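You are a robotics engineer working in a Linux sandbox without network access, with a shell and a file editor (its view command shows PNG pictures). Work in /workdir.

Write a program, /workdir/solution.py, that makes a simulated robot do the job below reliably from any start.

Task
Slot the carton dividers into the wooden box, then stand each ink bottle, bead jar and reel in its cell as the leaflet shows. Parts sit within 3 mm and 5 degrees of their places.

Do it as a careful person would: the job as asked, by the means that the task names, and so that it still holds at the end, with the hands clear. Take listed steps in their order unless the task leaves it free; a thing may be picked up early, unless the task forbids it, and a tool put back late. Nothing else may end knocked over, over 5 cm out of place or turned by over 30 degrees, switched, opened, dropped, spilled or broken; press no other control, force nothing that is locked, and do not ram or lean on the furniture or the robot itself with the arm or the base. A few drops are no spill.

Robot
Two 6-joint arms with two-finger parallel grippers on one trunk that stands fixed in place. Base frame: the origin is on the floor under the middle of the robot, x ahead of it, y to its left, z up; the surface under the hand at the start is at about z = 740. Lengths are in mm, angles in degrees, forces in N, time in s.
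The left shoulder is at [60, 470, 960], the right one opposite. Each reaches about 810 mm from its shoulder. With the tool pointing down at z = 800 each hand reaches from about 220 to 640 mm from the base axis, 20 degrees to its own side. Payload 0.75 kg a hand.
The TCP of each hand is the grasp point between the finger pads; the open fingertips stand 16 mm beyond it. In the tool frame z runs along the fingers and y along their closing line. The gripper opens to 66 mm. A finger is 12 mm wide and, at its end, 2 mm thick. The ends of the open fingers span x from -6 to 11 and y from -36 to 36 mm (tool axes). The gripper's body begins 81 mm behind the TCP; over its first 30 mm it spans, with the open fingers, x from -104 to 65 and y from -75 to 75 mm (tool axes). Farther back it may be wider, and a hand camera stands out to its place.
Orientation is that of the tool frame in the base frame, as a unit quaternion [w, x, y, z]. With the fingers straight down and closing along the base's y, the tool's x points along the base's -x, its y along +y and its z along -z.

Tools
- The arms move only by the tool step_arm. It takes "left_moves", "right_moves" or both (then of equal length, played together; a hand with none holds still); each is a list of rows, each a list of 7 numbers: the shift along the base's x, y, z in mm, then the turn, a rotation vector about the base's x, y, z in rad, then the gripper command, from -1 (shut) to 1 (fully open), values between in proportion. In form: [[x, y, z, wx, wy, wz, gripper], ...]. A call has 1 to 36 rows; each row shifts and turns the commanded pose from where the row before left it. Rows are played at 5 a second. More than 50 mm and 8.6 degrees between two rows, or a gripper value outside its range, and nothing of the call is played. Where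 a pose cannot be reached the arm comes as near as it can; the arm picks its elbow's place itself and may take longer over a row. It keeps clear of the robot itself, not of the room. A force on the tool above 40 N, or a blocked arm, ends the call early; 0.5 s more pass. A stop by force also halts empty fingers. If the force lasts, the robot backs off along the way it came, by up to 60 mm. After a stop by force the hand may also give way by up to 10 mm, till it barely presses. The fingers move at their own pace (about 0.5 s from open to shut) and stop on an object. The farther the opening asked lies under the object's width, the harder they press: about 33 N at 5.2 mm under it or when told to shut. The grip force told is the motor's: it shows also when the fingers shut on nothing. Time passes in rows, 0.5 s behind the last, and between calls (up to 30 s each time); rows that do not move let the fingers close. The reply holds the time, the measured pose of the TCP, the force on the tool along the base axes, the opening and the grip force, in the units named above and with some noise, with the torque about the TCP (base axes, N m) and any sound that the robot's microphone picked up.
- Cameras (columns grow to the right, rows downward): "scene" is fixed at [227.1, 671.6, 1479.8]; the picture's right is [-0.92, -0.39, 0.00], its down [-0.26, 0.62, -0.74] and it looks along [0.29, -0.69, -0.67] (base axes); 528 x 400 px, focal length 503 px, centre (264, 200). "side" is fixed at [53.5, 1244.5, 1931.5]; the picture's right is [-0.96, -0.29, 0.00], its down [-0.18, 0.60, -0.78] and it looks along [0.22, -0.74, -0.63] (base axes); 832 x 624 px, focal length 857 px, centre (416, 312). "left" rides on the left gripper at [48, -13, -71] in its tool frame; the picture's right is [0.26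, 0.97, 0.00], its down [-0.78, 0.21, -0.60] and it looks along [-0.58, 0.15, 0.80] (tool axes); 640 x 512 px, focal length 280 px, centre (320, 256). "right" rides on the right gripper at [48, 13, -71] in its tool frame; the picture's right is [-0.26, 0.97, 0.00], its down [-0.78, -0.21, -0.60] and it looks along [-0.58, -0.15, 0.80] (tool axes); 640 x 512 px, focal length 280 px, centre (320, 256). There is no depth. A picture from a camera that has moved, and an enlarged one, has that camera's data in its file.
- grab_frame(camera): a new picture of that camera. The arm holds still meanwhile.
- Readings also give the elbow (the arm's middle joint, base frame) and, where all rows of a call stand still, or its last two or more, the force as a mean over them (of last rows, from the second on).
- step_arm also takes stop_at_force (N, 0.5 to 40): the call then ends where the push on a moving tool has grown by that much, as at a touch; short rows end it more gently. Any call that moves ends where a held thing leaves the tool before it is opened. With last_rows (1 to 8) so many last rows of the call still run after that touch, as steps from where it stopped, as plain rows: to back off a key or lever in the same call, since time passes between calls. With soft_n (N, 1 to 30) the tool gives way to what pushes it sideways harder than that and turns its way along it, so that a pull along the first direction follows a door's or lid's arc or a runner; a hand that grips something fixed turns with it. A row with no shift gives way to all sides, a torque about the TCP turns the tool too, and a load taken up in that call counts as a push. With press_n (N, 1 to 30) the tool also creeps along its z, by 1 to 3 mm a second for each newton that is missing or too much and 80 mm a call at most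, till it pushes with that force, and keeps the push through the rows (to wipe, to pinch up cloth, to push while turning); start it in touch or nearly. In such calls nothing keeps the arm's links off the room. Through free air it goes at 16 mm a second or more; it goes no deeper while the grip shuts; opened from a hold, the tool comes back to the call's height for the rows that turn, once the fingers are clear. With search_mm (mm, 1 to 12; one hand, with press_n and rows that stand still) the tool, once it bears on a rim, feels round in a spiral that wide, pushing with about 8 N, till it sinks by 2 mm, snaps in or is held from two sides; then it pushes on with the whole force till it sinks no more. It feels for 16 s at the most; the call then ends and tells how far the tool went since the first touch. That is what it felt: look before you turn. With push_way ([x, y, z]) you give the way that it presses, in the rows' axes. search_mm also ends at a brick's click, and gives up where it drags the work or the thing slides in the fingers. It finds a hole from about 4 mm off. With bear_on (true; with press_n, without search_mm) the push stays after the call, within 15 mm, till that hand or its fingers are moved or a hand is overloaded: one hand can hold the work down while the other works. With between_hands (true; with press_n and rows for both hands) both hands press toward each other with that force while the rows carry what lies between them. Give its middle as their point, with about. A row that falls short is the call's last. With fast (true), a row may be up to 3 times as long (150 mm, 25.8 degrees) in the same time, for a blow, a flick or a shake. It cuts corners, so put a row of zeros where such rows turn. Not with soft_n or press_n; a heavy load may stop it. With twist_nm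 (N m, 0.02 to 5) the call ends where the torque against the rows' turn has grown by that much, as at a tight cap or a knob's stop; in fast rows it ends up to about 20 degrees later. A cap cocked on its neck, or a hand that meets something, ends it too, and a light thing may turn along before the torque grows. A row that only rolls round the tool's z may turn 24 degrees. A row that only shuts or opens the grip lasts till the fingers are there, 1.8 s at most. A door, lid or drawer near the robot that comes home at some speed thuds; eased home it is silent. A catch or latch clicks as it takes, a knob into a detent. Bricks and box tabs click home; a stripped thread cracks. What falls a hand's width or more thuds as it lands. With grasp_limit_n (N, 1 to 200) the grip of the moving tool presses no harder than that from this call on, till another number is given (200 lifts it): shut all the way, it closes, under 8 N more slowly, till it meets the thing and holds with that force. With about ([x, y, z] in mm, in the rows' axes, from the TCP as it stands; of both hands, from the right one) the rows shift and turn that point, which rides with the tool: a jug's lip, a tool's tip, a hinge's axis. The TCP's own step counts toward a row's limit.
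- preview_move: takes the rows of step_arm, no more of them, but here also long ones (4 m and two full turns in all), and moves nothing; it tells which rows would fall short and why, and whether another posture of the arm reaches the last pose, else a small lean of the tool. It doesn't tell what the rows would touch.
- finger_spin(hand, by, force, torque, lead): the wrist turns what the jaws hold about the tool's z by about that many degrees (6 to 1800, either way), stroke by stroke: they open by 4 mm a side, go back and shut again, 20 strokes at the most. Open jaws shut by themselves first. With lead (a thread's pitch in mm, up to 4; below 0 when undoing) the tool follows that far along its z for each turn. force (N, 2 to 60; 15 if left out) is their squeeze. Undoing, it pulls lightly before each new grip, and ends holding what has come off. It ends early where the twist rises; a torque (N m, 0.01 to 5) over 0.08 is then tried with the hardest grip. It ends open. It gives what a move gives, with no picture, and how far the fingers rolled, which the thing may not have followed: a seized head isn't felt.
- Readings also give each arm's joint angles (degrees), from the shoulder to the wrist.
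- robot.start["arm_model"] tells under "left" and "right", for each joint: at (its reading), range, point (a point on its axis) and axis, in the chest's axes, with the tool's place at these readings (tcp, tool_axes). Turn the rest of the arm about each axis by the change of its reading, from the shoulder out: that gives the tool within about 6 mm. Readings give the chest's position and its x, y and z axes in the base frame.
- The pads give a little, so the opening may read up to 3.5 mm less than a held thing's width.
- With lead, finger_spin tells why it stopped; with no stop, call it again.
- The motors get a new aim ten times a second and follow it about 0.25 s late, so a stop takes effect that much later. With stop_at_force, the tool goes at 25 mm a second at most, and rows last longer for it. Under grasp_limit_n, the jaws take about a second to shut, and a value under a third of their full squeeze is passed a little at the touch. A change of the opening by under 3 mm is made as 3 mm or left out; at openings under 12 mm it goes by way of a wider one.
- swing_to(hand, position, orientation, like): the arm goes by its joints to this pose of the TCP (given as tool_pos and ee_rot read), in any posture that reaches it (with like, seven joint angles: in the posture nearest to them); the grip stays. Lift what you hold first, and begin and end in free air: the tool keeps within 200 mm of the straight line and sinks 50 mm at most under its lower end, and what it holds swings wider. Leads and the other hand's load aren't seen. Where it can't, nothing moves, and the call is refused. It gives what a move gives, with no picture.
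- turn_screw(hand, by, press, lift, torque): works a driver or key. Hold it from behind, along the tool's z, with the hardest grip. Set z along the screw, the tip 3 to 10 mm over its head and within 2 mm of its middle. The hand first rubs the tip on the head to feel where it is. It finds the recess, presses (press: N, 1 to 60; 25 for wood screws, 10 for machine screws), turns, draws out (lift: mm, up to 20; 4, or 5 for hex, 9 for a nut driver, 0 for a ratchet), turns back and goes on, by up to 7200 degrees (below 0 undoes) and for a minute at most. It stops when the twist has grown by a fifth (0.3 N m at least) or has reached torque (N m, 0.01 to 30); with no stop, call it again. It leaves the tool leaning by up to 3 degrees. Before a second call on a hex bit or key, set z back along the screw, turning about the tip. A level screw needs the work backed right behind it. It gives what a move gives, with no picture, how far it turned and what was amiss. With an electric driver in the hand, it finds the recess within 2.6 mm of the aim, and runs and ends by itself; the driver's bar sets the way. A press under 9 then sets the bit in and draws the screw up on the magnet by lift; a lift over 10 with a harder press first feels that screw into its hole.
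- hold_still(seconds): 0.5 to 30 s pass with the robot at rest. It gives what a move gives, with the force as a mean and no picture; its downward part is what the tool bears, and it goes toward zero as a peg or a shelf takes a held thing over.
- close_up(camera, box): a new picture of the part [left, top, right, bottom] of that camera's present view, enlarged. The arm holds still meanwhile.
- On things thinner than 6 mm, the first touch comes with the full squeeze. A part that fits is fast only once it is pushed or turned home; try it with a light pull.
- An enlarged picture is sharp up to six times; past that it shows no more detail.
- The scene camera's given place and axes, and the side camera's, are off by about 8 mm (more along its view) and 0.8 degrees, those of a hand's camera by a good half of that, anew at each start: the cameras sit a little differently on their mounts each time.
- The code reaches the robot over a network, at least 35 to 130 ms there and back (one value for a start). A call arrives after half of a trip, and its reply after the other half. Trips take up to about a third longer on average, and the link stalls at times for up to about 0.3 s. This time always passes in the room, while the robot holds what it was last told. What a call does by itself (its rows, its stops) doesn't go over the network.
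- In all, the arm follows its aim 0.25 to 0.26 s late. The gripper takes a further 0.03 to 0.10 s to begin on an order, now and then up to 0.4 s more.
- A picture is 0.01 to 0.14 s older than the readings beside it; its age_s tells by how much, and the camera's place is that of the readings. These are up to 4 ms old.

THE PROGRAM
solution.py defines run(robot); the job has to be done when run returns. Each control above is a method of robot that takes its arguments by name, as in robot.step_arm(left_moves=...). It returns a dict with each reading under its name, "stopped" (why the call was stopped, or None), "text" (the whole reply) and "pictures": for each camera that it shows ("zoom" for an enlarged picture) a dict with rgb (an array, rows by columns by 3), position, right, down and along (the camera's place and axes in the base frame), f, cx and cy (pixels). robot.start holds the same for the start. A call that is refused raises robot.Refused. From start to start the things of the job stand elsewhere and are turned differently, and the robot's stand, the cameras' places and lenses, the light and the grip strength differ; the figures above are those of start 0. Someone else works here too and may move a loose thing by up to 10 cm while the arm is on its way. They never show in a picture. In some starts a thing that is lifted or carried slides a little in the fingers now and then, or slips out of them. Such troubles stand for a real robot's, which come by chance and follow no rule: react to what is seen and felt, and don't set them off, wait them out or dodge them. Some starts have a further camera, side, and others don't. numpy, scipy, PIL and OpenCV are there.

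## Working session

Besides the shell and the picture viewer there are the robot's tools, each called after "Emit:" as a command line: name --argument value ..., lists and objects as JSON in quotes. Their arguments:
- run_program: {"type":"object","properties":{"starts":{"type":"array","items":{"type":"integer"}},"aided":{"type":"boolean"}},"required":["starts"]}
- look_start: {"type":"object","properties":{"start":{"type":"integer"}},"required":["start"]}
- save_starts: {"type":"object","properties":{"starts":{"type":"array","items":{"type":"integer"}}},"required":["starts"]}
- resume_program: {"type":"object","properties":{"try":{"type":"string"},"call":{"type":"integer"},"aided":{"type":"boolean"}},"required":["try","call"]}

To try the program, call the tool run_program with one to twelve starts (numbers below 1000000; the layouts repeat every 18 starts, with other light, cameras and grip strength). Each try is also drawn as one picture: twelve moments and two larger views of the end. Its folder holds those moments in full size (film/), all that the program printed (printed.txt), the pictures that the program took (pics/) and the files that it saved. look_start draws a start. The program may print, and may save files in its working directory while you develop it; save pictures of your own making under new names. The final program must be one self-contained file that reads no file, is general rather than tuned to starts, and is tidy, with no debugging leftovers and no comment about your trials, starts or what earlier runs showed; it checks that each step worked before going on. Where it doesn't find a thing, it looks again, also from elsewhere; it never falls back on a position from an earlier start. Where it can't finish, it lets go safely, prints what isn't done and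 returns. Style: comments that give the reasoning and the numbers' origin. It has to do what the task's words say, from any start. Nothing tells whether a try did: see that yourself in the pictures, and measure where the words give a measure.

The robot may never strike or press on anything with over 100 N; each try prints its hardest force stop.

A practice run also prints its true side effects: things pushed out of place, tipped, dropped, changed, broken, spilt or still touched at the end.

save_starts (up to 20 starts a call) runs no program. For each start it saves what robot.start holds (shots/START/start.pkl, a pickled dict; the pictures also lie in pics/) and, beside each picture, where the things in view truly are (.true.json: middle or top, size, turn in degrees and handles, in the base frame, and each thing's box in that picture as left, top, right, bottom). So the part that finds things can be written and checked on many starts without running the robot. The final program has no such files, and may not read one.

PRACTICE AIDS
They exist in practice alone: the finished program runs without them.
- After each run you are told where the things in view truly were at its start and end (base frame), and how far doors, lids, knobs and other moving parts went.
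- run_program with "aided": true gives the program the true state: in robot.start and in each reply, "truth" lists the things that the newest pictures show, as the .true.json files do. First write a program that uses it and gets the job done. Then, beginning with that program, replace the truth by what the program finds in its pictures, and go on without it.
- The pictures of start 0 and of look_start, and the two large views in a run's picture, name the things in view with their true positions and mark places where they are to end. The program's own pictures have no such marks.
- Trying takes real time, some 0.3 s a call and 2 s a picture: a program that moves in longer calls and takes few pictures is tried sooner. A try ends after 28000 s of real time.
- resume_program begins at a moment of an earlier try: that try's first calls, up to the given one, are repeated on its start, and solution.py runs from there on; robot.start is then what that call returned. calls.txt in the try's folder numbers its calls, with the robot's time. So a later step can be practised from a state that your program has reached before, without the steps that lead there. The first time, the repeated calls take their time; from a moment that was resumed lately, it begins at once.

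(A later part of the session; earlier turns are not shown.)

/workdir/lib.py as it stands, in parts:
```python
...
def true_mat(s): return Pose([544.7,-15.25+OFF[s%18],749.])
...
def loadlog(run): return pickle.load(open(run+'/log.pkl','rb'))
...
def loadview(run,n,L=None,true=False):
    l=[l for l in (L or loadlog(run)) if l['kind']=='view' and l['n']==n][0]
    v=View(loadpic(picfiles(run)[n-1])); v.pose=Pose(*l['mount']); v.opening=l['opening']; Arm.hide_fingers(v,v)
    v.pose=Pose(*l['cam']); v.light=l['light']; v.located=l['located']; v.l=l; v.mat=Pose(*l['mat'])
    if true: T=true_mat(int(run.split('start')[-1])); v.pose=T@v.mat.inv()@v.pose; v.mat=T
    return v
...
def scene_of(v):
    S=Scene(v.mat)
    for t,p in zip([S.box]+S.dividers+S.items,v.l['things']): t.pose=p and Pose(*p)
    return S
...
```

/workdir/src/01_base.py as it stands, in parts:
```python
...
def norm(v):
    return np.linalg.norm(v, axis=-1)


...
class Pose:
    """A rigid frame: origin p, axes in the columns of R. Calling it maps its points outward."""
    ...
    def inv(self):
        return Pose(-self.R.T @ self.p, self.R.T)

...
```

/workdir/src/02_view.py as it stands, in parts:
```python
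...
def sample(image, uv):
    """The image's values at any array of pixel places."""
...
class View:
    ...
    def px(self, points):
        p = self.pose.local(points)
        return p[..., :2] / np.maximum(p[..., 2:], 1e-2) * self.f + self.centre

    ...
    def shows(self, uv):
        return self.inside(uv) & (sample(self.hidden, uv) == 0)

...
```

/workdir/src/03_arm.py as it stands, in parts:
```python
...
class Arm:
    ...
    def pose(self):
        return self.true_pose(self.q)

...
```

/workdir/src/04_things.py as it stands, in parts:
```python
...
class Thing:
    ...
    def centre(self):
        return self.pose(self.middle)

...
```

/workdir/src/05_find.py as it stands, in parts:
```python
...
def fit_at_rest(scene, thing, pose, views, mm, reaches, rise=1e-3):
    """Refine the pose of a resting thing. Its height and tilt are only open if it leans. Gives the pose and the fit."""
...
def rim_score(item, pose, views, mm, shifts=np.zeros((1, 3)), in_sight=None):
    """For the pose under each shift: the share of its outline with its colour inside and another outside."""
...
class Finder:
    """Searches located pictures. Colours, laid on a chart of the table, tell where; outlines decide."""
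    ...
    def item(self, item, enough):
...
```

View /workdir/pics/m.png

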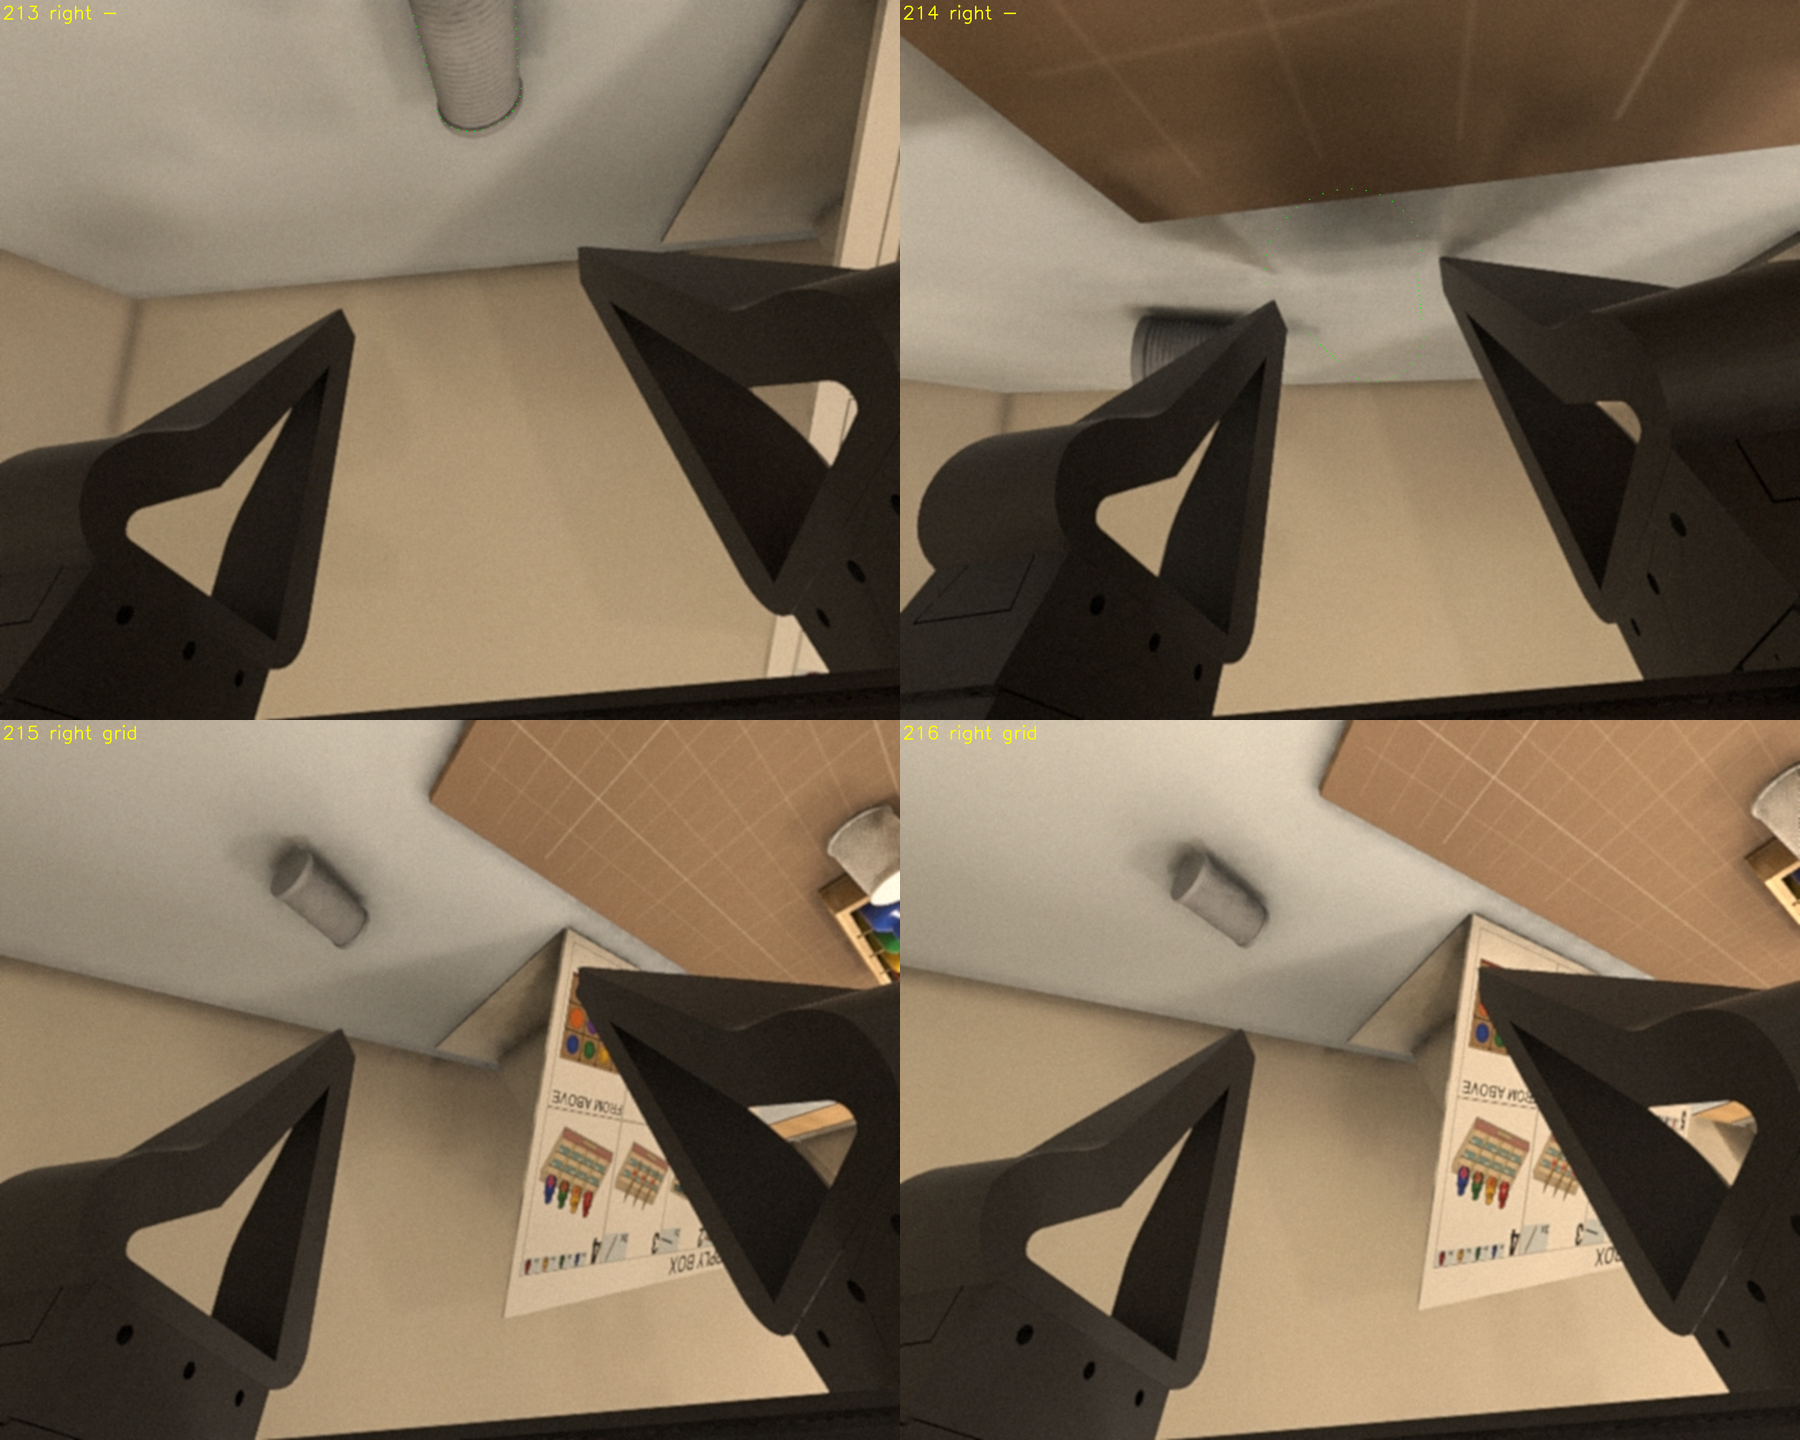

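```bash
cd /workdir; cat src/08_job.py
```

```text
# ---------------------------------------------------------------- putting the parts in

ALLOWED = 3.0       # how far a part may be from its place, by the task
GOOD = 1.9          # and by the pictures: the rest is left for the error of measuring


class Placer(Hands):
    """The ways in which a hop ends. Each begins with the part in the hand."""

    def as_planned(self, hop):
        """Whether the part still sits in the fingers about as the plan has it."""
        hold, planned = hop.arm.hold, hop.grasp.tool
        return norm(hold.local(PAD) - planned(PAD)) < 4 and hold.R[:, 2] @ planned.R[2] > np.cos(6 * DEG)

    def hand_over(self, divider, hop):
        giver, taker = hop.arm, hop.arm.partner
        self.travel(giver, hop.end @ giver.hold.inv())
        self.watch(giver, divider.centre)
        if not self.inspect(giver):
            raise Failed("the divider can't be made out in the hand")
        if not self.as_planned(hop):
            return
        onward = plan_taking_over(self.scene, taker, divider, divider.pose, giver.pose)
        if not onward:
            raise Failed("the other hand can't get at the divider")
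        giver.gripped = giver.gripped @ divider.pose.inv() @ onward.start
        # The open fingers straddle the divider's plane, so within that plane they can't hit it.
        goal = onward.start @ onward.grasp.tool
        back = -divider.pose.R[:, 0] * np.sign(divider.pose.R[1, 0] * taker.sign)
        waiting = goal.shifted(70 * back + 35 * Z)
        if self.arms_gap(taker, self.route(taker, waiting)) < 15:
            self.park(taker)
        self.check(taker, taker.follow(self.route(taker, waiting), opening=40))
        self.look(taker)
        self.move(taker, goal.shifted(22 * Z))
        self.move(taker, goal, 6)
        self.look(giver)
        self.measure_hold(giver, [self.look(taker)])
        self.check(giver, None)
        self.check(taker, taker.set_grip(28, CARD + 2 * GAPE))
        self.grip(taker, divider, onward.grasp)
        self.let_go(giver)
        giver.set_grip(30)
        self.move(giver, giver.pose.shifted(30 * Z - 50 * back))
        self.park(giver)
        self.check(taker, None)

    def slot_in(self, divider, hop):
        """The grooves leave only 1 mm lengthwise. So one end goes in first, and is drawn up against its wall."""
        arm, box = hop.arm, self.scene.box
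        seat, corner = box.pose.inv() @ hop.end, -divider.half * X

        def tool(inward, over_rim, other_end_higher=0):
            R = rot_y(-other_end_higher / (2 * divider.half))
            return box.pose @ seat @ Pose(corner + [inward, 0, CARD_HEIGHT + over_rim] - R @ corner, R) @ arm.hold.inv()

        def heights():
            """Of the two ends over the floor."""
            if not self.inspect(arm):
                raise Failed("the divider can't be made out in the hand")
            ends = (box.pose @ seat).local(divider.pose([corner, -corner]))
            say("  ends", ends - [corner, -corner], arm.force)  #DEV
            return ends[:, 2]

        def lower(mm, *goals):
            self.check(arm, arm.through([tool(*goal) for goal in goals], mm))
            return heights()
        self.travel(arm, tool(0, 0))
        self.watch(arm, box.pose(seat.p + RIM * Z), hop.end.R[:, 1])
        heights()
        if not self.as_planned(hop):
            return
        for attempt in range(4):
            draw = -1.5 - attempt * 0.7
            lower(8, (1.5, 12, 16))
            self.move(arm, tool(1.5, 5, 16), 4)
            self.settle(arm, tool(1.5, 5, 16), limits(0.9, 2.5, 0.8, 0.4), arm.hold(corner / 2), 5)
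            if (lower(3, (1.5, -8, 16))[0] < CARD_HEIGHT - 3
                    and lower(2, (draw, -8, 16), (draw, -8, 8), (draw, -9, 0)).max() < CARD_HEIGHT - 3
                    and any(lower(3, (0, -CARD_HEIGHT + short)).max() < 4 for short in (1, -1))):
                break
            self.move(arm, arm.pose.shifted(Z * max(2, MAT_Z + RIM + 6 - divider.pose(divider.hull)[:, 2].min())), 4)
        else:
            raise Failed("the divider does not go into its grooves")
        if all(self.scene.error(other) < IN_CELL for other in self.scene.dividers):
            self.return_box(arm, seat)
        self.let_go(arm)
        divider.pose = box.pose @ seat
        self.rise(arm)
        views = [self.zoom(arm.partner, box), self.look(arm)]
        self.confirm(box, views, 1.2)
        self.measure_seat(divider, views)

    def return_box(self, arm, seat):
        """Slotting in draws the loose box along by a few mm. The last divider, just off the floor, serves to put it back."""
        box = self.scene.box
        for _ in range(6):
            if norm(box.home(box.hull) - box.pose(box.hull)).max() > 1:
                play = np.clip(box.home(seat.p) - box.pose(seat.p), -0.4, 0.4)      # of the divider in its grooves
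                goal = (box.home @ seat @ arm.hold.inv()).shifted(play + 2.5 * Z)
                self.check(arm, arm.nudge(goal, limits(0.3, 1.2, 0.6, 0.15), arm.hold.p))
                self.inspect(arm)
                say("  box off", box.pose.minus(box.home) * [1, 1, 1, 0, 0, 57.3], arm.miss(goal, arm.hold.p) * [1, 1, 1, 57.3, 57.3, 57.3])  #DEV

    def measure_seat(self, divider, views):
        """The grooves leave a divider nothing but to stand too high, at one end or both."""
        def fitted(height):
            fit = fit_edges(lambda x, view: outline_at(divider, seat @ Pose(Z * height).nudged(x), view),
                            [0.3, 0.3, 2, 0.01, 0.02, 0.002], views, (6, 3, 2), self.scene.in_sight(divider))
            return fit.share - 0.02 * height, fit.shown, seat @ Pose(Z * height).nudged(fit.x)
        seat = self.scene.box.pose @ divider.home
        share, shown, pose = max(map(fitted, (0, 2.5, 5)), key=lambda found: found[0])
        say("  seat", share, shown, seat.local(pose([-divider.half * X, divider.half * X])))  #DEV
        if share > 0.4:
            divider.pose = pose
        elif shown > 30:
            divider.lose()

    def carrying_to(self, hop, end, height):
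        """The tool's pose for the item at that height over its end pose, as it now sits in the fingers."""
        planned, hold = (end @ hop.grasp.tool).R, hop.arm.hold
        R = rot(turn_between(planned @ hold.R[:, 2], end.R[:, 2])) @ planned
        return Pose(end.p + Z * height - R @ hold.p, R)

    def set_down(self, thing, hop):
        arm = hop.arm
        self.travel(arm, self.carrying_to(hop, hop.end, 0))
        self.measure_hold(arm, [self.look(arm)])
        if not self.as_planned(hop):
            return
        self.move(arm, self.carrying_to(hop, hop.end, 10), 10)
        self.measure_hold(arm, [self.look(arm)])
        self.check(arm, arm.through([self.carrying_to(hop, hop.end, -1)], 3))
        self.let_go(arm)
        thing.pose = hop.end
        self.rise(arm)
        self.confirm(thing, [self.look(arm)])

    def lay_down(self, arm):
        """The last resort: lower the thing onto a free spot, however it sits in the fingers."""
        thing, scene = arm.held, self.scene
        for place, lean in itertools.product(resting_places(scene, thing), (0, 20, 40)):
            spot, toward = place.pose.p, place.pose.p - arm.chain.shoulder
            R = tool_axes(np.arctan2(toward[1], toward[0]), lean * DEG)
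            tool = self.raised(arm, Pose(spot - R @ arm.hold(thing.middle), R), spot[2] + 2)
            if (np.isfinite(posture_cost(arm, tool) + room_cost(scene, arm, tool, arm.width + 2 * LET_GO, thing))
                    and scene.distance((tool @ arm.hold)(thing.skin), thing).min() > 8):
                self.travel(arm, tool)
                self.check(arm, arm.through([tool], 5))
                self.let_go(arm)
                thing.lose()
                self.rise(arm)
                return

    def stand_in_cell(self, item, hop):
        arm, box = hop.arm, self.scene.box

        def tool(height):
            return self.carrying_to(hop, Pose(box.pose(item.home.p), hop.end.R), height)
        self.travel(arm, tool(0))
        self.watch(arm, box.pose(60 * Z))
        self.inspect(arm)
        if not self.as_planned(hop):
            return
        self.move(arm, tool(CARD_HEIGHT + 9), 10)
        self.inspect(arm)
        if not self.as_planned(hop):
            return
        self.settle(arm, tool(CARD_HEIGHT + 9), limits(1.5, 4, 1.5), arm.hold.p, 4)
        self.check(arm, arm.through([tool(5)], 6))
        self.inspect(arm)
        if norm(item.pose.p - box.pose(item.home.p)) > 13:
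            raise Failed(f"the {item.name} does not go into its cell")
        for last_try in (False, False, True):
            self.move(arm, tool(0.5), 2)
            self.settle(arm, tool(0.5), limits(0.6, 1.5, 1.2), arm.hold.p, 4)
            say("  down", arm.miss(tool(0), arm.hold.p) * [1, 1, 1, 57.3, 57.3, 57.3], arm.force)  #DEV
            grasp = Grasp(Pose(box.pose(item.home.p), hop.end.R).inv() @ tool(0), arm.width)
            self.let_go(arm)
            item.pose = Pose(box.pose(item.home.p), hop.end.R)
            views = [self.zoom(arm.partner, item), self.look(arm)]
            self.confirm(box, views, 1.2)
            self.confirm(item, views, 1.5)
            say("  placed", box.pose.local(item.pose.p) - item.home.p)  #DEV
            if self.scene.error(item) < GOOD - 0.3 or last_try:
                break
            self.grip(arm, item, grasp)
            self.move(arm, tool(3), 2)
        self.rise(arm)
```

```bash
cd /workdir; cat src/04_things.py src/05_find.py
```

```text
# ---------------------------------------------------------------- the things (sizes as measured in close-ups)

PITCH = 45.0                        # of the cells
FLOOR, RIM = 5.0, 27.0              # heights in the box, over the mat
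BOX_OUTER, BOX_INNER = np.array([72.5, 95.0]), np.array([66.5, 89.0])
CARD, CARD_HEIGHT = 2.0, 22.0
IN_CELL = 8.0                       # as far as an item can be from the middle of its cell


def block_distance(points, middles, halves):
    d = np.abs(points[..., None, :] - middles) - halves
    return (norm(np.maximum(d, 0)) + np.minimum(d.max(-1), 0)).min(-1)


class Thing:
    """Something rigid, made of blocks. Its pose is None while nobody knows where it is."""

    def __init__(self, name, middles, halves):
        self.name, self.colour, self.pose, self.last_pose = name, name, None, None
        self.home = None            # a part's place in the box's frame; for the box, where it was found
        self.middles, self.halves = np.array(middles, float), np.array(halves, float)
        self.hull = corners((self.middles - self.halves).min(0), (self.middles + self.halves).max(0))
        self.middle = self.hull.mean(0)
        self.size = norm(self.hull[0] - self.middle)

    @property
    def centre(self):
        return self.pose(self.middle)

    @property
    def stands(self):
        return self.pose.R[2, 2] > 0.9

    def lose(self):
        self.pose, self.last_pose = None, self.pose

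    def distance(self, points):
        return block_distance(self.pose.local(points), self.middles, self.halves)

    def hides(self, eye, points):
        a = self.pose.local(points)[:, None]
        way = self.pose.local(eye) - a + 1e-9
        near, far = (self.middles - self.halves - 0.5 - a) / way, (self.middles + self.halves + 0.5 - a) / way
        return (np.minimum(near, far).max(-1).clip(0) < np.maximum(near, far).min(-1).clip(None, 1)).any(1)


class Box(Thing):
    """Origin on the mat under its middle, x away from the red wall."""

    def __init__(self):
        (x, y), (wide, long) = (BOX_OUTER + BOX_INNER) / 2, BOX_OUTER
        super().__init__("box", [(0, 0, FLOOR / 2), (x, 0, RIM / 2), (-x, 0, RIM / 2), (0, y, RIM / 2), (0, -y, RIM / 2)],
                         [(wide, long, FLOOR / 2)] + [(3, long, RIM / 2)] * 2 + [(wide, 3, RIM / 2)] * 2)
        self.edges = along_lines([line for x, y in (BOX_OUTER, BOX_INNER) for s in (-1, 1)
                                  for line in (((s * x, -y, RIM), (s * x, y, RIM)), ((-x, s * y, RIM), (x, s * y, RIM)))], 4)

    def outline(self, eye):
        return *self.edges, np.ones(len(self.edges[0]), bool)


class Rack(Thing):
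    """The small blocks between which a divider stands at first."""

    def __init__(self, pose):
        super().__init__("rack", [(-35, 0, 4), (35, 0, 4)], [(6.5, 8, 4)] * 2)
        self.pose = pose


class Gripper(Thing):
    """A shut hand, as something that the other hand has to keep clear of."""

    def __init__(self):
        blocks = np.r_[BODY, [[(-13, -16, -14), (14, 16, 15.4)], [(-24, -29, -62), (22, 29, -14)]]]
        super().__init__("hand", blocks.mean(1), np.ptp(blocks, axis=1) / 2)


class Divider(Thing):
    """Origin in the middle of its lower edge, x along it, z up."""

    PLAY = np.array([1.5, 0.4, 1.5, 0.01, 0.03, 0.006])     # how it may sit otherwise in the fingers than thought

    def __init__(self, name, half, slots):
        super().__init__(name, [(0, 0, CARD_HEIGHT / 2)], [(half, CARD / 2, CARD_HEIGHT / 2)])
        self.half, self.slots = half, np.array(slots)
        self.skin = along_lines([((-half, 0, z), (half, 0, z)) for z in (0, CARD_HEIGHT)], 6)[0]
        lengthwise = [((-half, y, z), (half, y, z)) for y in (-1, 1) for z in (0, CARD_HEIGHT)]
        ends = [((x, y, 1), (x, y, CARD_HEIGHT - 1)) for x in (-half, half) for y in (-1, 1)]
        self.edges = [np.concatenate(part) for part in zip(along_lines(lengthwise, 4), along_lines(ends, 2))]

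    def outline(self, eye, fine=True):
        """The edges of those faces that the eye sees."""
        points, ways = self.edges
        toward, out = eye - points, np.sign(points - self.middle)
        faces = toward * out > 0
        return points, ways, faces[:, 1] | np.where(ways[:, 0] > 0.5, faces[:, 2], faces[:, 0])


class Item(Thing):
    """A bottle, jar or reel. Origin in the middle of its foot, z up its axis."""

    PLAY = np.array([1.2, 0.5, 1.2, 0.012, 0.02, 0.012])
    # Drums as radius, bottom, top, and the rounding of their lower and upper edge (0: no edge to be seen).
    DRUMS = {"bottle": [(16.0, 0, 36.4, 1.6, 4.5), (10.3, 36.4, 58, 0, 1.9)],
             "jar": [(17.0, 0, 47, 2.1, 2.1)],
             "reel": [(16.0, 0, 4, 1, 0), (15.0, 4, 48, 0, 0), (16.0, 48, 52, 0, 1.1)]}

    def __init__(self, colour, kind):
        self.kind, self.drums = kind, self.DRUMS[kind]
        self.radius, self.height = self.drums[0][0], self.drums[-1][2]
        super().__init__(f"{colour} {kind}", [(0, 0, self.height / 2)], [(self.radius, self.radius, self.height / 2)])
        self.colour = colour
        self.hull = self.skin = np.concatenate([ring(12) * r + Z * z for r, low, high, _, _ in self.drums for z in (low, high)])

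    def distance(self, points):
        p = self.pose.local(points)
        d = np.array([np.stack([norm(p[..., :2]) - r, np.abs(p[..., 2] - (low + high) / 2) - (high - low) / 2], -1)
                      for r, low, high, _, _ in self.drums])
        return (norm(np.maximum(d, 0)) + np.minimum(d.max(-1), 0)).min(0)

    def hides(self, eye, points):
        way = unit(eye - points)
        nearest = ((self.centre - points) * way).sum(1)
        steps = np.clip(nearest[:, None] + np.arange(-24, 25, 4), 0, norm(eye - points)[:, None])
        return self.distance(points[:, None] + steps[..., None] * way[:, None]).min(1) < 1

    def outline(self, eye, fine=True):
        """Where the lines of sight graze the drums' sides and rounded edges."""
        n = 32 if fine else 16
        off_axis, toward = np.hypot(eye[0], eye[1]), rot_z(np.arctan2(eye[1], eye[0]))
        out, parts = ring(n) @ toward.T, []
        for r, low, high, below, above in self.drums:
            for z, rounding, up in ((low, below, -1), (high, above, 1)):
                if rounding:
                    core = out * (r - rounding) + Z * (z - up * rounding)
                    outward, upward = ((eye - core) * out).sum(1), (eye[2] - core[:, 2]) * up
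                    slope = np.arctan2((rounding - outward) * np.sign(upward), np.abs(upward))[:, None]
                    ends = np.pi / 2 if z in (0, self.height) else 0.6     # a shoulder goes on into the neck
                    parts.append((core + rounding * (out * np.cos(slope) + Z * up * np.sin(slope)),
                                  out @ rot_z(np.pi / 2).T, (slope[:, 0] > 0) & (slope[:, 0] < ends)))
            heights = np.arange(low + (8 if low else 3), high - 3, 100 / n)
            for side in (-1, 1):
                graze = toward @ rot_z(side * np.arccos(min(r / (off_axis + 1e-9), 1)))[:, 0]
                parts.append((graze * r + np.outer(heights, Z), np.outer(heights > 0, Z), (heights > 0) & (off_axis > 1.5 * r)))
        points, ways, facing = [np.concatenate(part) for part in zip(*parts)]
        if self.kind == "bottle":
            # Where cap and body overlap, the one edge is hidden and the other has the same colour on both sides.
            sight = (eye - points) / (eye[2] - points[:, 2:] + 1e-9)
            for r, low, high, _, above in self.drums:
                for z in ((low + high) / 2, high - above):
                    facing &= norm((points + sight * (z - points[:, 2:]))[:, :2]) > r - 0.4
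        return points, ways, facing


def ring(n):
    a = np.arange(n) * 2 * np.pi / n
    return np.stack([np.cos(a), np.sin(a), np.zeros(n)], 1)


def outline_at(thing, pose, view, *options):
    points, ways, facing = thing.outline(pose.local(view.pose.p), *options)
    return pose(points), ways @ pose.R.T, facing


# The leaflet's view from above: the far row first, each row from the left as seen from the red wall.
LEAFLET = [("bottle", ("red", "yellow", "green", "blue")),
           ("jar", ("pink", "teal", "purple", "orange")),
           ("reel", ("white", "brown", "grey", "black"))]


class Scene:
    """All that is on the table, as far as it is known."""

    def __init__(self, mat):
        self.mat, self.box, self.gripper = mat, Box(), Gripper()
        self.dividers, self.items, self.racks = [], [], []
        for x in (0.5, -0.5):
            self.dividers.append(Divider("long divider", 91.5, (-PITCH, 0, PITCH)))
            self.dividers[-1].home = Pose([x * PITCH, 0, FLOOR], rot_z(-np.pi / 2))
        for y in (-1, 0, 1):
            self.dividers.append(Divider("short divider", 69.0, (-PITCH / 2, PITCH / 2)))
            self.dividers[-1].home = Pose([0, y * PITCH, FLOOR])
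        for row, (kind, colours) in enumerate(LEAFLET):
            for column, colour in enumerate(colours):
                self.items.append(Item(colour, kind))
                self.items[-1].home = Pose([(1 - row) * PITCH, (1.5 - column) * PITCH, FLOOR])
        self.parts = self.dividers + self.items

    def things(self, *but):
        return [t for t in [self.box, self.gripper] + self.parts if t.pose is not None and t not in but]

    def lost(self):
        return [t for t in [self.box] + self.parts if t.pose is None]

    @contextmanager
    def supposing(self, poses):
        """For planning: these things have these poses meanwhile."""
        before = {thing: thing.pose for thing in poses}
        for thing in poses:
            thing.pose = poses[thing]
        try:
            yield
        finally:
            for thing in poses:
                thing.pose = before[thing]

    def in_box(self, points):
        return self.box.pose is not None and (np.abs(self.box.pose.local(points)[..., :2]) < BOX_INNER).all(-1)

    def move_box(self, pose):
        """The box is loose, and what is in it goes along."""
        before = self.box.pose = self.box.pose or self.box.last_pose
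        for part in self.parts:
            if self.error(part) < IN_CELL:
                part.pose = pose @ before.inv() @ part.pose
        self.box.pose = pose

    def error(self, part):
        """How far a part is from its place, in mm; infinite if it leans by more than 3 degrees."""
        if part.pose is None or self.box.pose is None:
            return np.inf
        seen = (self.box.pose @ part.home).inv() @ part.pose
        aligned = min(seen.R[2, 2], abs(seen.R[0, 0]) if isinstance(part, Divider) else 1)
        return norm(seen.p) if aligned > np.cos(3 * DEG) else np.inf

    def off_mat(self, points):
        return (np.abs(self.mat.local(points)[..., :2]) - MAT_HALF).max(-1)

    def ground(self, points):
        return np.where(self.off_mat(points) < 0, MAT_Z, TABLE_Z) + FLOOR * self.in_box(points)

    def in_sight(self, *but):
        def test(view, points):
            free, middle = np.ones(len(points), bool), points.mean(0)
            way, size = unit(view.pose.p - middle), norm(points - middle).max()
            for thing in self.things(*but):
                if norm(np.cross(thing.centre - middle, way)) < thing.size + size:
                    free &= ~thing.hides(view.pose.p, points)
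            return free
        return test

    def distance(self, points, *but, most=30.0):
        """How near each point comes to a thing."""
        d = np.full(len(points), most)
        for thing in self.things(*but) + self.racks:
            near = norm(points - thing.centre) < thing.size + most
            if near.any():
                d[near] = np.minimum(d[near], thing.distance(points[near]))
        return d

    def over_ground(self, points):
        """How near each point comes to the table or the mat."""
        beside, over = self.off_mat(points), points[..., 2] - MAT_Z
        return np.minimum(np.hypot(beside.clip(0), over.clip(0)) + np.maximum(beside, over).clip(None, 0),
                          points[..., 2] - TABLE_Z)


# ---------------------------------------------------------------- finding the things

# Median colours under the light of MAT_COLOUR.
COLOURS = {"red": (130, 32, 23), "yellow": (214, 157, 43), "green": (46, 85, 42), "blue": (43, 56, 108),
           "pink": (212, 145, 164), "teal": (58, 106, 96), "purple": (110, 70, 116), "orange": (175, 92, 37),
           "white": (190, 169, 151), "brown": (95, 57, 38), "grey": (115, 105, 99), "black": (57, 50, 48),
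           "long divider": (42, 62, 55), "short divider": (120, 87, 33), "wood": (225, 180, 125), "wall": (160, 58, 48)}
TOP_LEVELS = {"white": 5.52, "grey": 5.08, "black": 4.22}
SHADES = np.array([[1, 0, 1 / 3], [-1, 1, 1 / 3], [0, -1, 1 / 3]], np.float32)     # to two tints and a level


def colour_match(log, colour, light):
    """From 0 to 1. Shade changes the level much, sheen the saturation, but neither changes the hue."""
    plain = np.log(np.array(COLOURS[colour]) + 8)
    burnt = np.minimum(plain + 0.3, np.log(255 + 8) - light)        # its lit side in an overexposed picture
    seen, gap = (log - np.float32(light)) @ SHADES, np.inf
    for own in np.float32([plain, burnt] if (burnt < plain + 0.25).any() else [plain]) @ SHADES:
        d, strength = seen - own, norm(own[:2])
        hue = unit(own[:2] + 1e-6)
        gap = np.minimum(gap, ((d[..., 0] * hue[0] + d[..., 1] * hue[1]) / (0.04 + 0.27 * strength)) ** 2
                         + ((d[..., 0] * hue[1] - d[..., 1] * hue[0]) / (0.04 + 0.07 * strength)) ** 2
                         + (d[..., 2] / 0.36) ** 2)
    return np.clip(1.4 - gap / 8, 0, 1)


def tipped(heading, tilt=90):
    """Axes of an item that is tipped over by so many degrees, with its top toward the heading."""
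    return rot_z(heading * DEG) @ rot_y(tilt * DEG)


def end_for_end(item):
    return item.pose @ Pose(Z * item.height, rot_x(np.pi))


def lid_is_at_foot(scene, jar, view):
    """Beads show in a jar up to its plain lid. Tells whether a picture from the side has them at the supposed top."""
    if not jar.name.endswith("jar") or abs(unit(view.pose.p - jar.centre) @ jar.pose.R[:, 2]) > 0.8:
        return False
    toward = unit(jar.pose.local(view.pose.p) * [1, 1, 0]) * jar.radius
    band = np.array([rot_z(a * DEG) @ toward + Z * z for a in range(-50, 51, 4) for z in np.arange(3.5, 10, 0.8)])
    speckle, amounts = norm(view.smooth - blur(view.smooth, 3)), []
    for pose in (jar.pose, end_for_end(jar) @ Pose(R=rot_z(-2 * np.arctan2(toward[1], toward[0])))):
        uv = view.px(pose(band))
        use = view.shows(uv) & scene.in_sight(jar)(view, pose(band))
        amounts.append(np.median(sample(speckle, uv[use])) if use.sum() > 40 else np.nan)
    say("  speckle", np.array(amounts) * 10)  #DEV
    return amounts[1] > 1.5 * amounts[0]


def fit_at_rest(scene, thing, pose, views, mm, reaches, rise=1e-3):
    """Refine the pose of a resting thing. Its height and tilt are only open if it leans. Gives the pose and the fit."""
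    centre, hinge = Pose(pose(thing.middle), pose.R), unit(np.cross(Z, pose.R[:, 2]))
    leans = 0.02 < abs(pose.R[2, 2]) < 0.995

    def placed(x):
        return centre.nudged(np.r_[0, 0, 0, x[4] * hinge]).nudged(np.r_[x[:3], x[3] * Z]) @ Pose(-thing.middle)
    spread = [mm, mm, mm if leans else rise, mm / thing.size, mm / thing.size if leans else 1e-5]
    fit = fit_edges(lambda x, view: outline_at(thing, placed(x), view), spread, views, reaches, scene.in_sight(thing))
    return placed(fit.x), fit


def shade_fits(scene, item, pose, views):
    """White, grey and black differ by level alone. That is told best where the item is lit as the mat is."""
    if item.colour not in TOP_LEVELS:
        return True
    if pose.R[2, 2] > 0.9:
        points = pose(ring(12) * 8 + Z * item.height)
    else:
        points = pose(np.outer(np.linspace(6, item.height - 6, 12), Z) + unit(pose.R[2] * [1, 1, 0]) * (item.radius - 1))
    gaps = np.zeros(len(TOP_LEVELS))
    for view in views:
        uv = view.px(points)
        use = view.shows(uv) & scene.in_sight(item)(view, points)
        if use.sum() > 5:
            expected = np.minimum(np.array(list(TOP_LEVELS.values())) + view.light.mean(), np.log(255))
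            gaps += (expected - np.median(sample(view.log, uv[use]).mean(1))) ** 2 * max(unit(view.pose.p - points[0])[2] - 0.2, 0)
    return gaps[list(TOP_LEVELS).index(item.colour)] <= gaps.min()


def rim_score(item, pose, views, mm, shifts=np.zeros((1, 3)), in_sight=None):
    """For the pose under each shift: the share of its outline with its colour inside and another outside."""
    total, shown, centre = np.zeros(len(shifts)), 5.0, pose(item.middle)
    for view in views:
        weight = np.clip(2 - norm(centre - view.pose.p) / 320, 0, 1)
        if weight > 0 and view.inside(view.px(centre), -60):
            points, ways, facing = outline_at(item, pose, view, False)
            points, out = points[facing], unit(np.cross(ways, view.pose.p - points))[facing]
            weight = weight * in_sight(view, points) if in_sight else weight
            out *= mm * np.sign(dot(points - centre, out))[:, None]
            within, outside = view.px(np.stack([points - out, points + out])[:, None] + shifts[:, None])
            use, colour = view.shows(within) * view.shows(outside) * weight, sample(view.smooth, within)
            step = np.clip((norm(colour - sample(view.smooth, outside)) - 0.05) / 0.25, 0, 1)
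            total, shown = total + dot(use * step, colour_match(colour, item.colour, view.light)), shown + use.sum(1)
    return total / shown


class Finder:
    """Searches located pictures. Colours, laid on a chart of the table, tell where; outlines decide."""

    CELL = 2.5

    def __init__(self, scene, views):
        self.scene, self.views, self.layers, self.near_edges = scene, views, {}, {}
        self.steps = {view: blur(norm(view.smooth - blur(view.smooth, 2.5)), 9) for view in views}
        x, y = np.meshgrid(np.arange(-330, 270, self.CELL), np.arange(-540, 540, self.CELL), indexing="ij")
        self.places = scene.mat(np.stack([x, y, 0 * x], -1))
        self.places[..., 2] = scene.ground(self.places)

    def layer(self, height):
        """For each picture: where the chart's places at that height are in it, and how much it counts there."""
        if height not in self.layers:
            points = self.places + Z * height
            self.layers[height] = [(uv, view.shows(uv) * np.clip(2 - norm(points - view.pose.p) / 320, 0, 1))
                                   for view in self.views for uv in [view.px(points).astype(np.float32)]]
        return self.layers[height]

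    def chart(self, height, judge):
        total, weights = np.zeros(self.places.shape[:2], np.float32), 0.1
        for (uv, weight), view in zip(self.layer(height), self.views):
            total[weight > 0] += judge(view, uv[weight > 0]) * weight[weight > 0]
            weights = weights + weight
        return np.float32(total / weights)

    def colour_chart(self, colour, height):
        return self.chart(height, lambda view, uv: colour_match(sample(view.smooth, uv), colour, view.light))

    def best_match(self, patterns, yaws):
        """Lay patterns (chart, points, weight) on their charts: the best score and yaw at each place."""
        best, best_yaw, half = np.full(self.places.shape[:2], -9.0), np.zeros(self.places.shape[:2]), 56
        for yaw in yaws:
            score = 0
            for chart, points, weight in patterns:
                kernel = np.zeros((2 * half + 1, 2 * half + 1), np.float32)
                np.add.at(kernel, tuple(np.round(points @ rot_z(yaw).T / self.CELL + half).astype(int).T[:2]), weight / len(points))
                score = score + cv2.filter2D(chart, -1, kernel, borderType=cv2.BORDER_CONSTANT)
            best_yaw[score > best] = yaw
            best = np.maximum(best, score)
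        return best, best_yaw

    def peaks(self, score, yaw, count, least):
        for _ in range(count):
            at = np.unravel_index(score.argmax(), score.shape)
            if score[at] > least:
                yield Pose(self.places[at], self.scene.mat.R @ rot_z(yaw[at]))
            score = np.where(norm(self.places - self.places[at]) < 20, -9, score)

    def box(self):
        box, (x, y) = self.scene.box, (BOX_OUTER + BOX_INNER) / 2
        front = along_lines([((-x, -y, 0), (-x, y, 0))], 4)[0]
        others = along_lines([((x, -y, 0), (x, y, 0)), ((-x, y, 0), (x, y, 0)), ((-x, -y, 0), (x, -y, 0))], 4)[0]
        paler = self.chart(RIM, lambda view, uv: (sample(view.smooth, uv) - view.light - MAT_COLOUR)[:, 0] > 0.2)
        wood = self.colour_chart("wood", RIM) * paler
        patterns = [(self.colour_chart("wall", RIM), front, 1.0),
                    (wood, np.r_[others, others * 1.1], np.repeat([2.0, -2.0], len(others)))]
        for pose in self.peaks(*self.best_match(patterns, np.arange(-180, 180, 3) * DEG), 3, 0.5):
            pose, fit = fit_at_rest(self.scene, box, pose, self.views, 3, (4, 3, 2))
            if fit.share > 0.6 and fit.hits > 150:
                self.scene.move_box(pose)
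                box.home = box.home if box.home and norm(box.home.p - pose.p) < 10 else pose
                return

    def dividers(self, wanted):
        for name in {d.name for d in wanted}:
            left = [d for d in wanted if d.name == name]
            half = left[0].half
            line = np.outer(np.arange(-half - 14, half + 15, 2), X)
            chart = (self.colour_chart(name, 10) + self.colour_chart(name, 19)) * (self.scene.off_mat(self.places) < 0)
            weight = np.r_[np.where(np.abs(line[:, 0]) < half, 1.5, -1.5), np.full(2 * len(line), -0.4)]
            match = self.best_match([(chart, np.r_[line, line + 9 * Y, line - 9 * Y], weight)], np.arange(-180, 0, 2) * DEG)
            for pose in self.peaks(*match, 20, 0.2):
                if left and self.scene.distance(pose([left[0].middle]))[0] > 3:
                    # The two edges of its top are easily mistaken for each other, hence several starts.
                    pose = fit_at_rest(self.scene, left[0], pose, self.views, 3, (6, 3))[0]
                    pose, fit = max((fit_at_rest(self.scene, left[0], pose @ Pose(y * Y), self.views, 2, (2, 2))
                                     for y in (-CARD, 0, CARD)), key=lambda found: found[1].hits)
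                    if fit.share > 0.6 and fit.hits > 40 and fit.spread[:2].max() < 1:
                        left.pop().pose = pose

    def likely(self, item, height):
        """The chart's cells over which there is, at that height, a free ball of the item's colour with edges near it."""
        if height not in self.near_edges:       # even surfaces give steps of 0.01
            self.near_edges[height] = self.chart(height, lambda view, uv: sample(self.steps[view], uv) > 0.016) > 0.4
        chart = blur(self.colour_chart(item.colour, height), 2.5) * self.near_edges[height]
        likely = chart > max(0.3, 0.6 * chart.max())
        likely[likely] = self.scene.distance(self.places[likely] + height * Z, item) > 10
        return likely

    def best_pose(self, item, likely, attitudes, lifts=(0,), mm=2.5):
        """Try the attitudes, so far off the ground, on the likely cells, tile by tile; then refine the best few."""
        cells, found = np.argwhere(likely), []
        cells = cells[(cells % 2).all(1)] if len(attitudes) > 1 else cells
        tiles = cells[:, 0] // 16 * 1000 + cells[:, 1] // 16
        for tile in np.unique(tiles):
            places = self.places[tuple(cells[tiles == tile].T)]
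            shifts = np.concatenate([places - places.mean(0) + lift * Z for lift in lifts])
            for R in attitudes:
                pose = Pose(places.mean(0) - R @ item.middle * [1, 1, 0] - (item.hull @ R[2]).min() * Z, R)
                score = rim_score(item, pose, self.views, mm, shifts)
                found.append((score.max(), pose.shifted(shifts[score.argmax()])))
        return max([(0, None)] + [self.judged(item, pose, mm) for score, pose in sorted(found, key=lambda f: -f[0])[:4] if score > 0.3],
                   key=lambda f: f[0])

    def judged(self, item, pose, mm):
        scene = self.scene
        pose, fit = fit_at_rest(scene, item, pose, self.views, 3, (10, 6, 6, 3, 2) if mm > 3 else (6, 3, 2))
        if scene.distance(pose([item.middle]), item)[0] < 12 or not shade_fits(scene, item, pose, self.views):
            return 0, pose
        # A match means less if it cuts 5 mm into another thing, or lies among the leaflet's and the rags' many edges.
        core = np.concatenate([ring(8) * (r - 8) + Z * z for r, low, high, _, _ in item.drums
                               for z in np.arange(8, item.height - 7, 5) if low <= z < high])
        x, y, _ = scene.mat.local(pose(item.middle))
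        doubtful = scene.distance(pose(core), item).min() < 3 or abs(y) > RAGS or (x > EASEL[0] and abs(y) < EASEL[1])
        rim = rim_score(item, pose, self.views, 1.5, in_sight=scene.in_sight(item))[0]
        return (fit.hits / (fit.shown + 8) + rim) / 2 - 0.14 * doubtful, pose

    def item(self, item, enough):
        scene, turn = self.scene, 360 if item.kind == "bottle" else 180     # the others' ends look alike from afar
        likely = self.likely(item, 16)
        found = [self.best_pose(item, likely, [np.eye(3)])]
        if found[0][0] < 0.75:
            found.append(self.best_pose(item, likely, [tipped(heading) for heading in range(0, turn, 15)]))
        if found[-1][0] < 0.75 and item.last_pose and scene.box.pose:
            # Having fallen on the box, it may lean in a cell or on a wall, or lie on top.
            likely = self.likely(item, 28) | self.likely(item, 50)
            likely &= (np.abs(scene.box.pose.local(self.places)[..., :2]) < BOX_OUTER + 45).all(-1)
            attitudes = [tipped(heading, tilt) for tilt in range(0, turn // 2 + 1, 20)
                         for heading in np.arange(0, 360, 20 / max(np.sin(tilt * DEG), 0.01))]
            score, pose = self.best_pose(item, likely, attitudes, (0, 11, CARD_HEIGHT, 35, 50), 4)
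            found.append((score - 0.06, pose))      # so much more freedom always fits a little better
        score, pose = max(found, key=lambda f: f[0])
        item.score, item.scores = score, [f[0] for f in found]  #DEV
        if score > enough:
            item.pose = pose
            foot, top = scene.off_mat(pose([0 * Z, item.height * Z]))
            if turn == 180 and abs(pose.R[2, 2]) < 0.02 and top < foot - 1:
                item.pose = end_for_end(item)       # the best guess is that it has toppled off the mat

    def all_lost(self, enough):
        lost = self.scene.lost()
        if self.scene.box in lost:
            self.box()
        self.dividers([thing for thing in lost if isinstance(thing, Divider)])
        for thing in lost:      # the reels, whose colours tell least, come last
            if isinstance(thing, Item):
                self.item(thing, enough)
```

```bash
cd /workdir; cat src/00_dev.py src/01_base.py; cat exp/t27.py; cat exp/inject.py
```

```text
import pickle, time  #DEV
LOG = []  #DEV
CLOCK = [0.0, 0]  #DEV
def note(kind, arm=None, **k):  #DEV
    if "reply" in k:  #DEV
        r = k.pop("reply"); CLOCK[0] = r.get("t", CLOCK[0]); odd = [l for l in r["text"].split("\n") if l and not l.startswith(("left_", "right_", "chest", "t:", "left joints", "right joints", "stops so far", "hardest press"))]  #DEV
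        k.update(stopped=r["stopped"], text=odd); STOPS[0] += bool(r["stopped"])  #DEV
        if odd: print("   !!", CLOCK, odd)  #DEV
        if CLOCK[0] > 2500 or STOPS[0] > 6: raise Abort()  #DEV
    if arm is not None:  #DEV
        P = arm.pose; k.update(hand=arm.hand, q=arm.q.copy(), aim=arm.aim_q.copy(), p=P.p, R=P.R, opening=arm.opening, squeeze=arm.squeeze, force=arm.force, trim=arm.trim.copy(), mount=(arm.mount.p, arm.mount.R))  #DEV
    LOG.append(dict(kind=kind, t=CLOCK[0], call=CLOCK[1], **k))  #DEV
def say(*a):  #DEV
    import numpy as np  #DEV
    print("%.0f/%d p%d" % (CLOCK[0], CLOCK[1], NPIC[0]), *[(str(np.round(v, 2).tolist()).replace(",", "") if isinstance(v, (np.ndarray, float, np.floating)) else v) for v in a])  #DEV
NPIC = [0]; STOPS = [0]  #DEV
class Abort(Exception): pass  #DEV
class Spy:  #DEV
    def __init__(s, robot): s.r = robot; s.start = robot.start; s.Refused = robot.Refused; s.truth = None  #DEV
    def __getattr__(s, n):  #DEV
        def f(**k):  #DEV
            CLOCK[1] += 1; r = getattr(s.r, n)(**k)  #DEV
            if n in ("grab_frame", "close_up"): NPIC[0] += 1  #DEV
            s.truth = r.get("truth") or s.truth  #DEV
            return r  #DEV
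        return f  #DEV
def noteview(job, arm, v, **k):  #DEV
    S = job.scene; note("view", arm, n=NPIC[0], cam=(v.pose.p, v.pose.R), light=v.light, mat=(S.mat.p, S.mat.R), located=v.located, things=[t.pose and (t.pose.p, t.pose.R) for t in [S.box] + S.dividers + S.items], held=arm.held and arm.held.name, **k)  #DEV
def hopstr(h):  #DEV
    if h is None: return "NONE"  #DEV
    t = h.grasp.tool; return "%s%d%s x%d h%d>%s(%.1f)" % (h.arm.hand[0].upper(), round(np.arccos(-t.R[2, 2]) / DEG), "f" if t.R[1, 1] < 0 else "", t(PAD)[0], t(PAD)[2], "" if h.last else "%d,%d%s" % (*h.end.p[:2], "" if h.end.R[2, 2] > .5 else "L"), h.cost)  #DEV
def dump(): pickle.dump(LOG, open("log.pkl", "wb"))  #DEV
"""Slot the dividers into the supply box, then stand the bottles, jars and reels in their cells.

The arms' readings are off by several degrees, so nothing is placed by them alone. Each hand picture is
fitted to the grid printed on the work mat, which tells where the hand truly is; the box, the parts and
the fingers are measured in the same pictures. The readings only bridge the way from one picture to the
next. Lengths are in mm and angles in rad, unless said otherwise.
"""
import itertools
from contextlib import contextmanager, suppress

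import cv2
import numpy as np
from scipy.linalg import eigvalsh
from scipy.optimize import least_squares
from scipy.spatial.distance import cdist
from scipy.spatial.transform import Rotation

DEG = np.pi / 180
X, Y, Z = np.eye(3)

TABLE_Z = 740.0                     # from the robot's description
MAT_Z = 749.0                       # the mat is 9 mm thick
MAT_HALF = np.array([150.0, 380.0])
EASEL = (170.0, 200.0)              # the leaflet leans back from this far behind the mat's middle, this far to each side
RAGS = 395.0                        # they lie off both ends of the mat
GRID = 20.0                         # pitch of the mat's lines; every fifth from its middle is bold


class Failed(Exception):
    """A step did not work out."""


def unit(v):
    return v / (np.linalg.norm(v, axis=-1, keepdims=True) + 1e-12)


def norm(v):
    return np.linalg.norm(v, axis=-1)


def dot(a, b):
    return (a * b).sum(-1)


def rot_x(a):
    c, s = np.cos(a), np.sin(a)
    return np.array([[1, 0, 0], [0, c, -s], [0, s, c]])


def rot_y(a):
    c, s = np.cos(a), np.sin(a)
    return np.array([[c, 0, s], [0, 1, 0], [-s, 0, c]])


def rot_z(a):
    c, s = np.cos(a), np.sin(a)
    return np.array([[c, -s, 0], [s, c, 0], [0, 0, 1]])


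def rot(vector):
    return cv2.Rodrigues(np.asarray(vector, float))[0]


def rotvec(R):
    return Rotation.from_matrix(R).as_rotvec()


def turn_between(a, b):
    """The shortest rotation vector that takes one direction to another."""
    return unit(np.cross(a, b)) * np.arctan2(norm(np.cross(a, b)), a @ b)


def wrap(a):
    return (a + np.pi) % (2 * np.pi) - np.pi


class Pose:
    """A rigid frame: origin p, axes in the columns of R. Calling it maps its points outward."""

    def __init__(self, p=(0, 0, 0), R=np.eye(3)):
        self.p, self.R = np.array(p, float), R

    def __matmul__(self, other):
        return Pose(self.p + self.R @ other.p, self.R @ other.R)

    def __call__(self, points):
        return np.asarray(points, float) @ self.R.T + self.p

    def local(self, points):
        return (points - self.p) @ self.R

    def inv(self):
        return Pose(-self.R.T @ self.p, self.R.T)

    def shifted(self, d):
        return Pose(self.p + d, self.R)

    def nudged(self, d):
        """Shifted by d[:3] and turned about its own origin by d[3:], both in the outer axes."""
        return Pose(self.p + d[:3], rot(d[3:]) @ self.R)

    def minus(self, other):
        """The nudge that takes the other pose to this one."""
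        return np.r_[self.p - other.p, rotvec(self.R @ other.R.T)]


from lib import *
import time
for s,n,name in [(19,126,'yellow bottle'),(19,358,'yellow bottle'),(22,300,'white reel'),(61,297,'red bottle')]:
    run=f'runs/017_start{s}'; L=loadlog(run); v=loadview(run,n+1 if n==126 else n,L,True); S=scene_of(v); W=true_mat(s)@Pose(*v.l['mat']).inv()
    for t in S.things(): t.pose=W@t.pose
    it=[i for i in S.items if i.name==name][0]; job=Job(FakeRobot(s),S); o=[]; t0=time.time()
    for k in range(8):
        m,h=job.plan(it,True,None); o.append(('' if m is it else m.colour+' ')+hopstr(h))
        if not h or h.last: break
        m.pose=h.end
    print(s,name,round(np.arccos(it.pose.R[2,2])/DEG),*o,'%.0fs'%(time.time()-t0),flush=True)


_play = Arm.play
_st = dict(rng=None, n=0, done=set())
def play(self, aims, grips):
    if _st["rng"] is None: _st["rng"] = np.random.default_rng(int(abs(self.robot.start["pictures"]["scene"]["rgb"][:50].sum())))
    rng = _st["rng"]
    if isinstance(self.held, Item) and len(aims) > 6 and self.pose.p[2] > CRUISE and _st["n"] < 4 and self.held.name not in _st["done"] and max(grips) < 1 \
            and norm(self.chain.forward(aims[-1]).p[:2] - self.chain.forward(self.q).p[:2]) > 40 and rng.random() < 0.33:
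        _st["n"] += 1; _st["done"].add(self.held.name)
        k = int(rng.integers(max(0, len(aims) - 6), len(aims))); aims = list(aims) + [aims[-1]] * 7
        grips = [0] * k + [self.width + 9] * 3 + [0] * (len(aims) - k - 3); say("INJECT", self.held.name, len(aims) - 7 - k)
    return _play(self, aims, grips)
Arm.play = play
```

```bash
cd /workdir; cat > exp/t31.py <<'E'
from lib import *
run='runs/019_start122'; L=loadlog(run)
V=[loadview(run,n,L) for n in range(215,229)]
S=scene_of(V[0]); it=[i for i in S.items if i.colour=='grey'][0]
W=true_mat(122)@S.mat.inv()
for vs in (V[:2],V[2:],V):
    vs=[v for v in vs if v.located]
    it.pose=None; it.last_pose=Pose([700,-300,750])
    F=Finder(S,vs); F.item(it,0.3); print(it.scores, W(it.centre), it.pose.R[:,2])
    p,fit=fit_at_rest(S,it,it.pose,vs,3,(6,3,2)); print(fit.hits,fit.shown,rim_score(it,p,vs,1.5))
it.pose=None; F=Finder(S,V[:2]); F.item(it,0.3)
for v in V: print(v.l['n'],v.located,v.px(it.centre).round(),v.shows(v.px(it.centre[None])),norm(it.centre-v.pose.p).round())
v=V[0]; print(v.light, np.exp(sample(v.smooth,v.px(it.centre[None]))-v.light)-8, np.exp(sample(v.smooth,v.px(it.centre[None]+[0,-60,0]))-v.light)-8)
E
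./py exp/t31.py
```

```text
[np.float64(0.3356485509771877), np.float64(0.6031924465249796), -0.06] [ 774.51 -376.84  756.  ] [0.39 0.92 0.  ]
71.62709 108 [0.86]
[np.float64(0.46645802471852993), 0, np.float64(0.35022116294083455)] [ 731.85 -187.74  766.  ] [0. 0. 1.]
125.469154 270 [0.4]
[np.float64(0.4522029444428667), np.float64(0.5501240758513724), np.float64(0.30884501451228125)] [ 775.2  -374.37  756.  ] [ 0.42  0.91 -0.  ]
268.85406 373 [0.67]
215 True [227. 128.] [ True] 280.0
216 True [226. 129.] [ True] 284.0
217 True [-423.  125.] [False] 732.0
218 True [-706. -149.] [False] 721.0
219 True [-542.  265.] [False] 785.0
220 True [-794. -483.] [False] 699.0
221 True [155. 359.] [ True] 681.0
222 True [-20. 188.] [False] 618.0
223 True [247. 316.] [ True] 500.0
224 True [232. 230.] [False] 412.0
225 True [283. 374.] [ True] 536.0
226 True [439. 487.] [ True] 538.0
227 True [116. 318.] [False] 723.0
228 True [ 86. 254.] [ True] 555.0
[ 0.06  0.06 -0.02] [[125.22 114.59 110.44]] [[156.78 145.16 139.85]]
```

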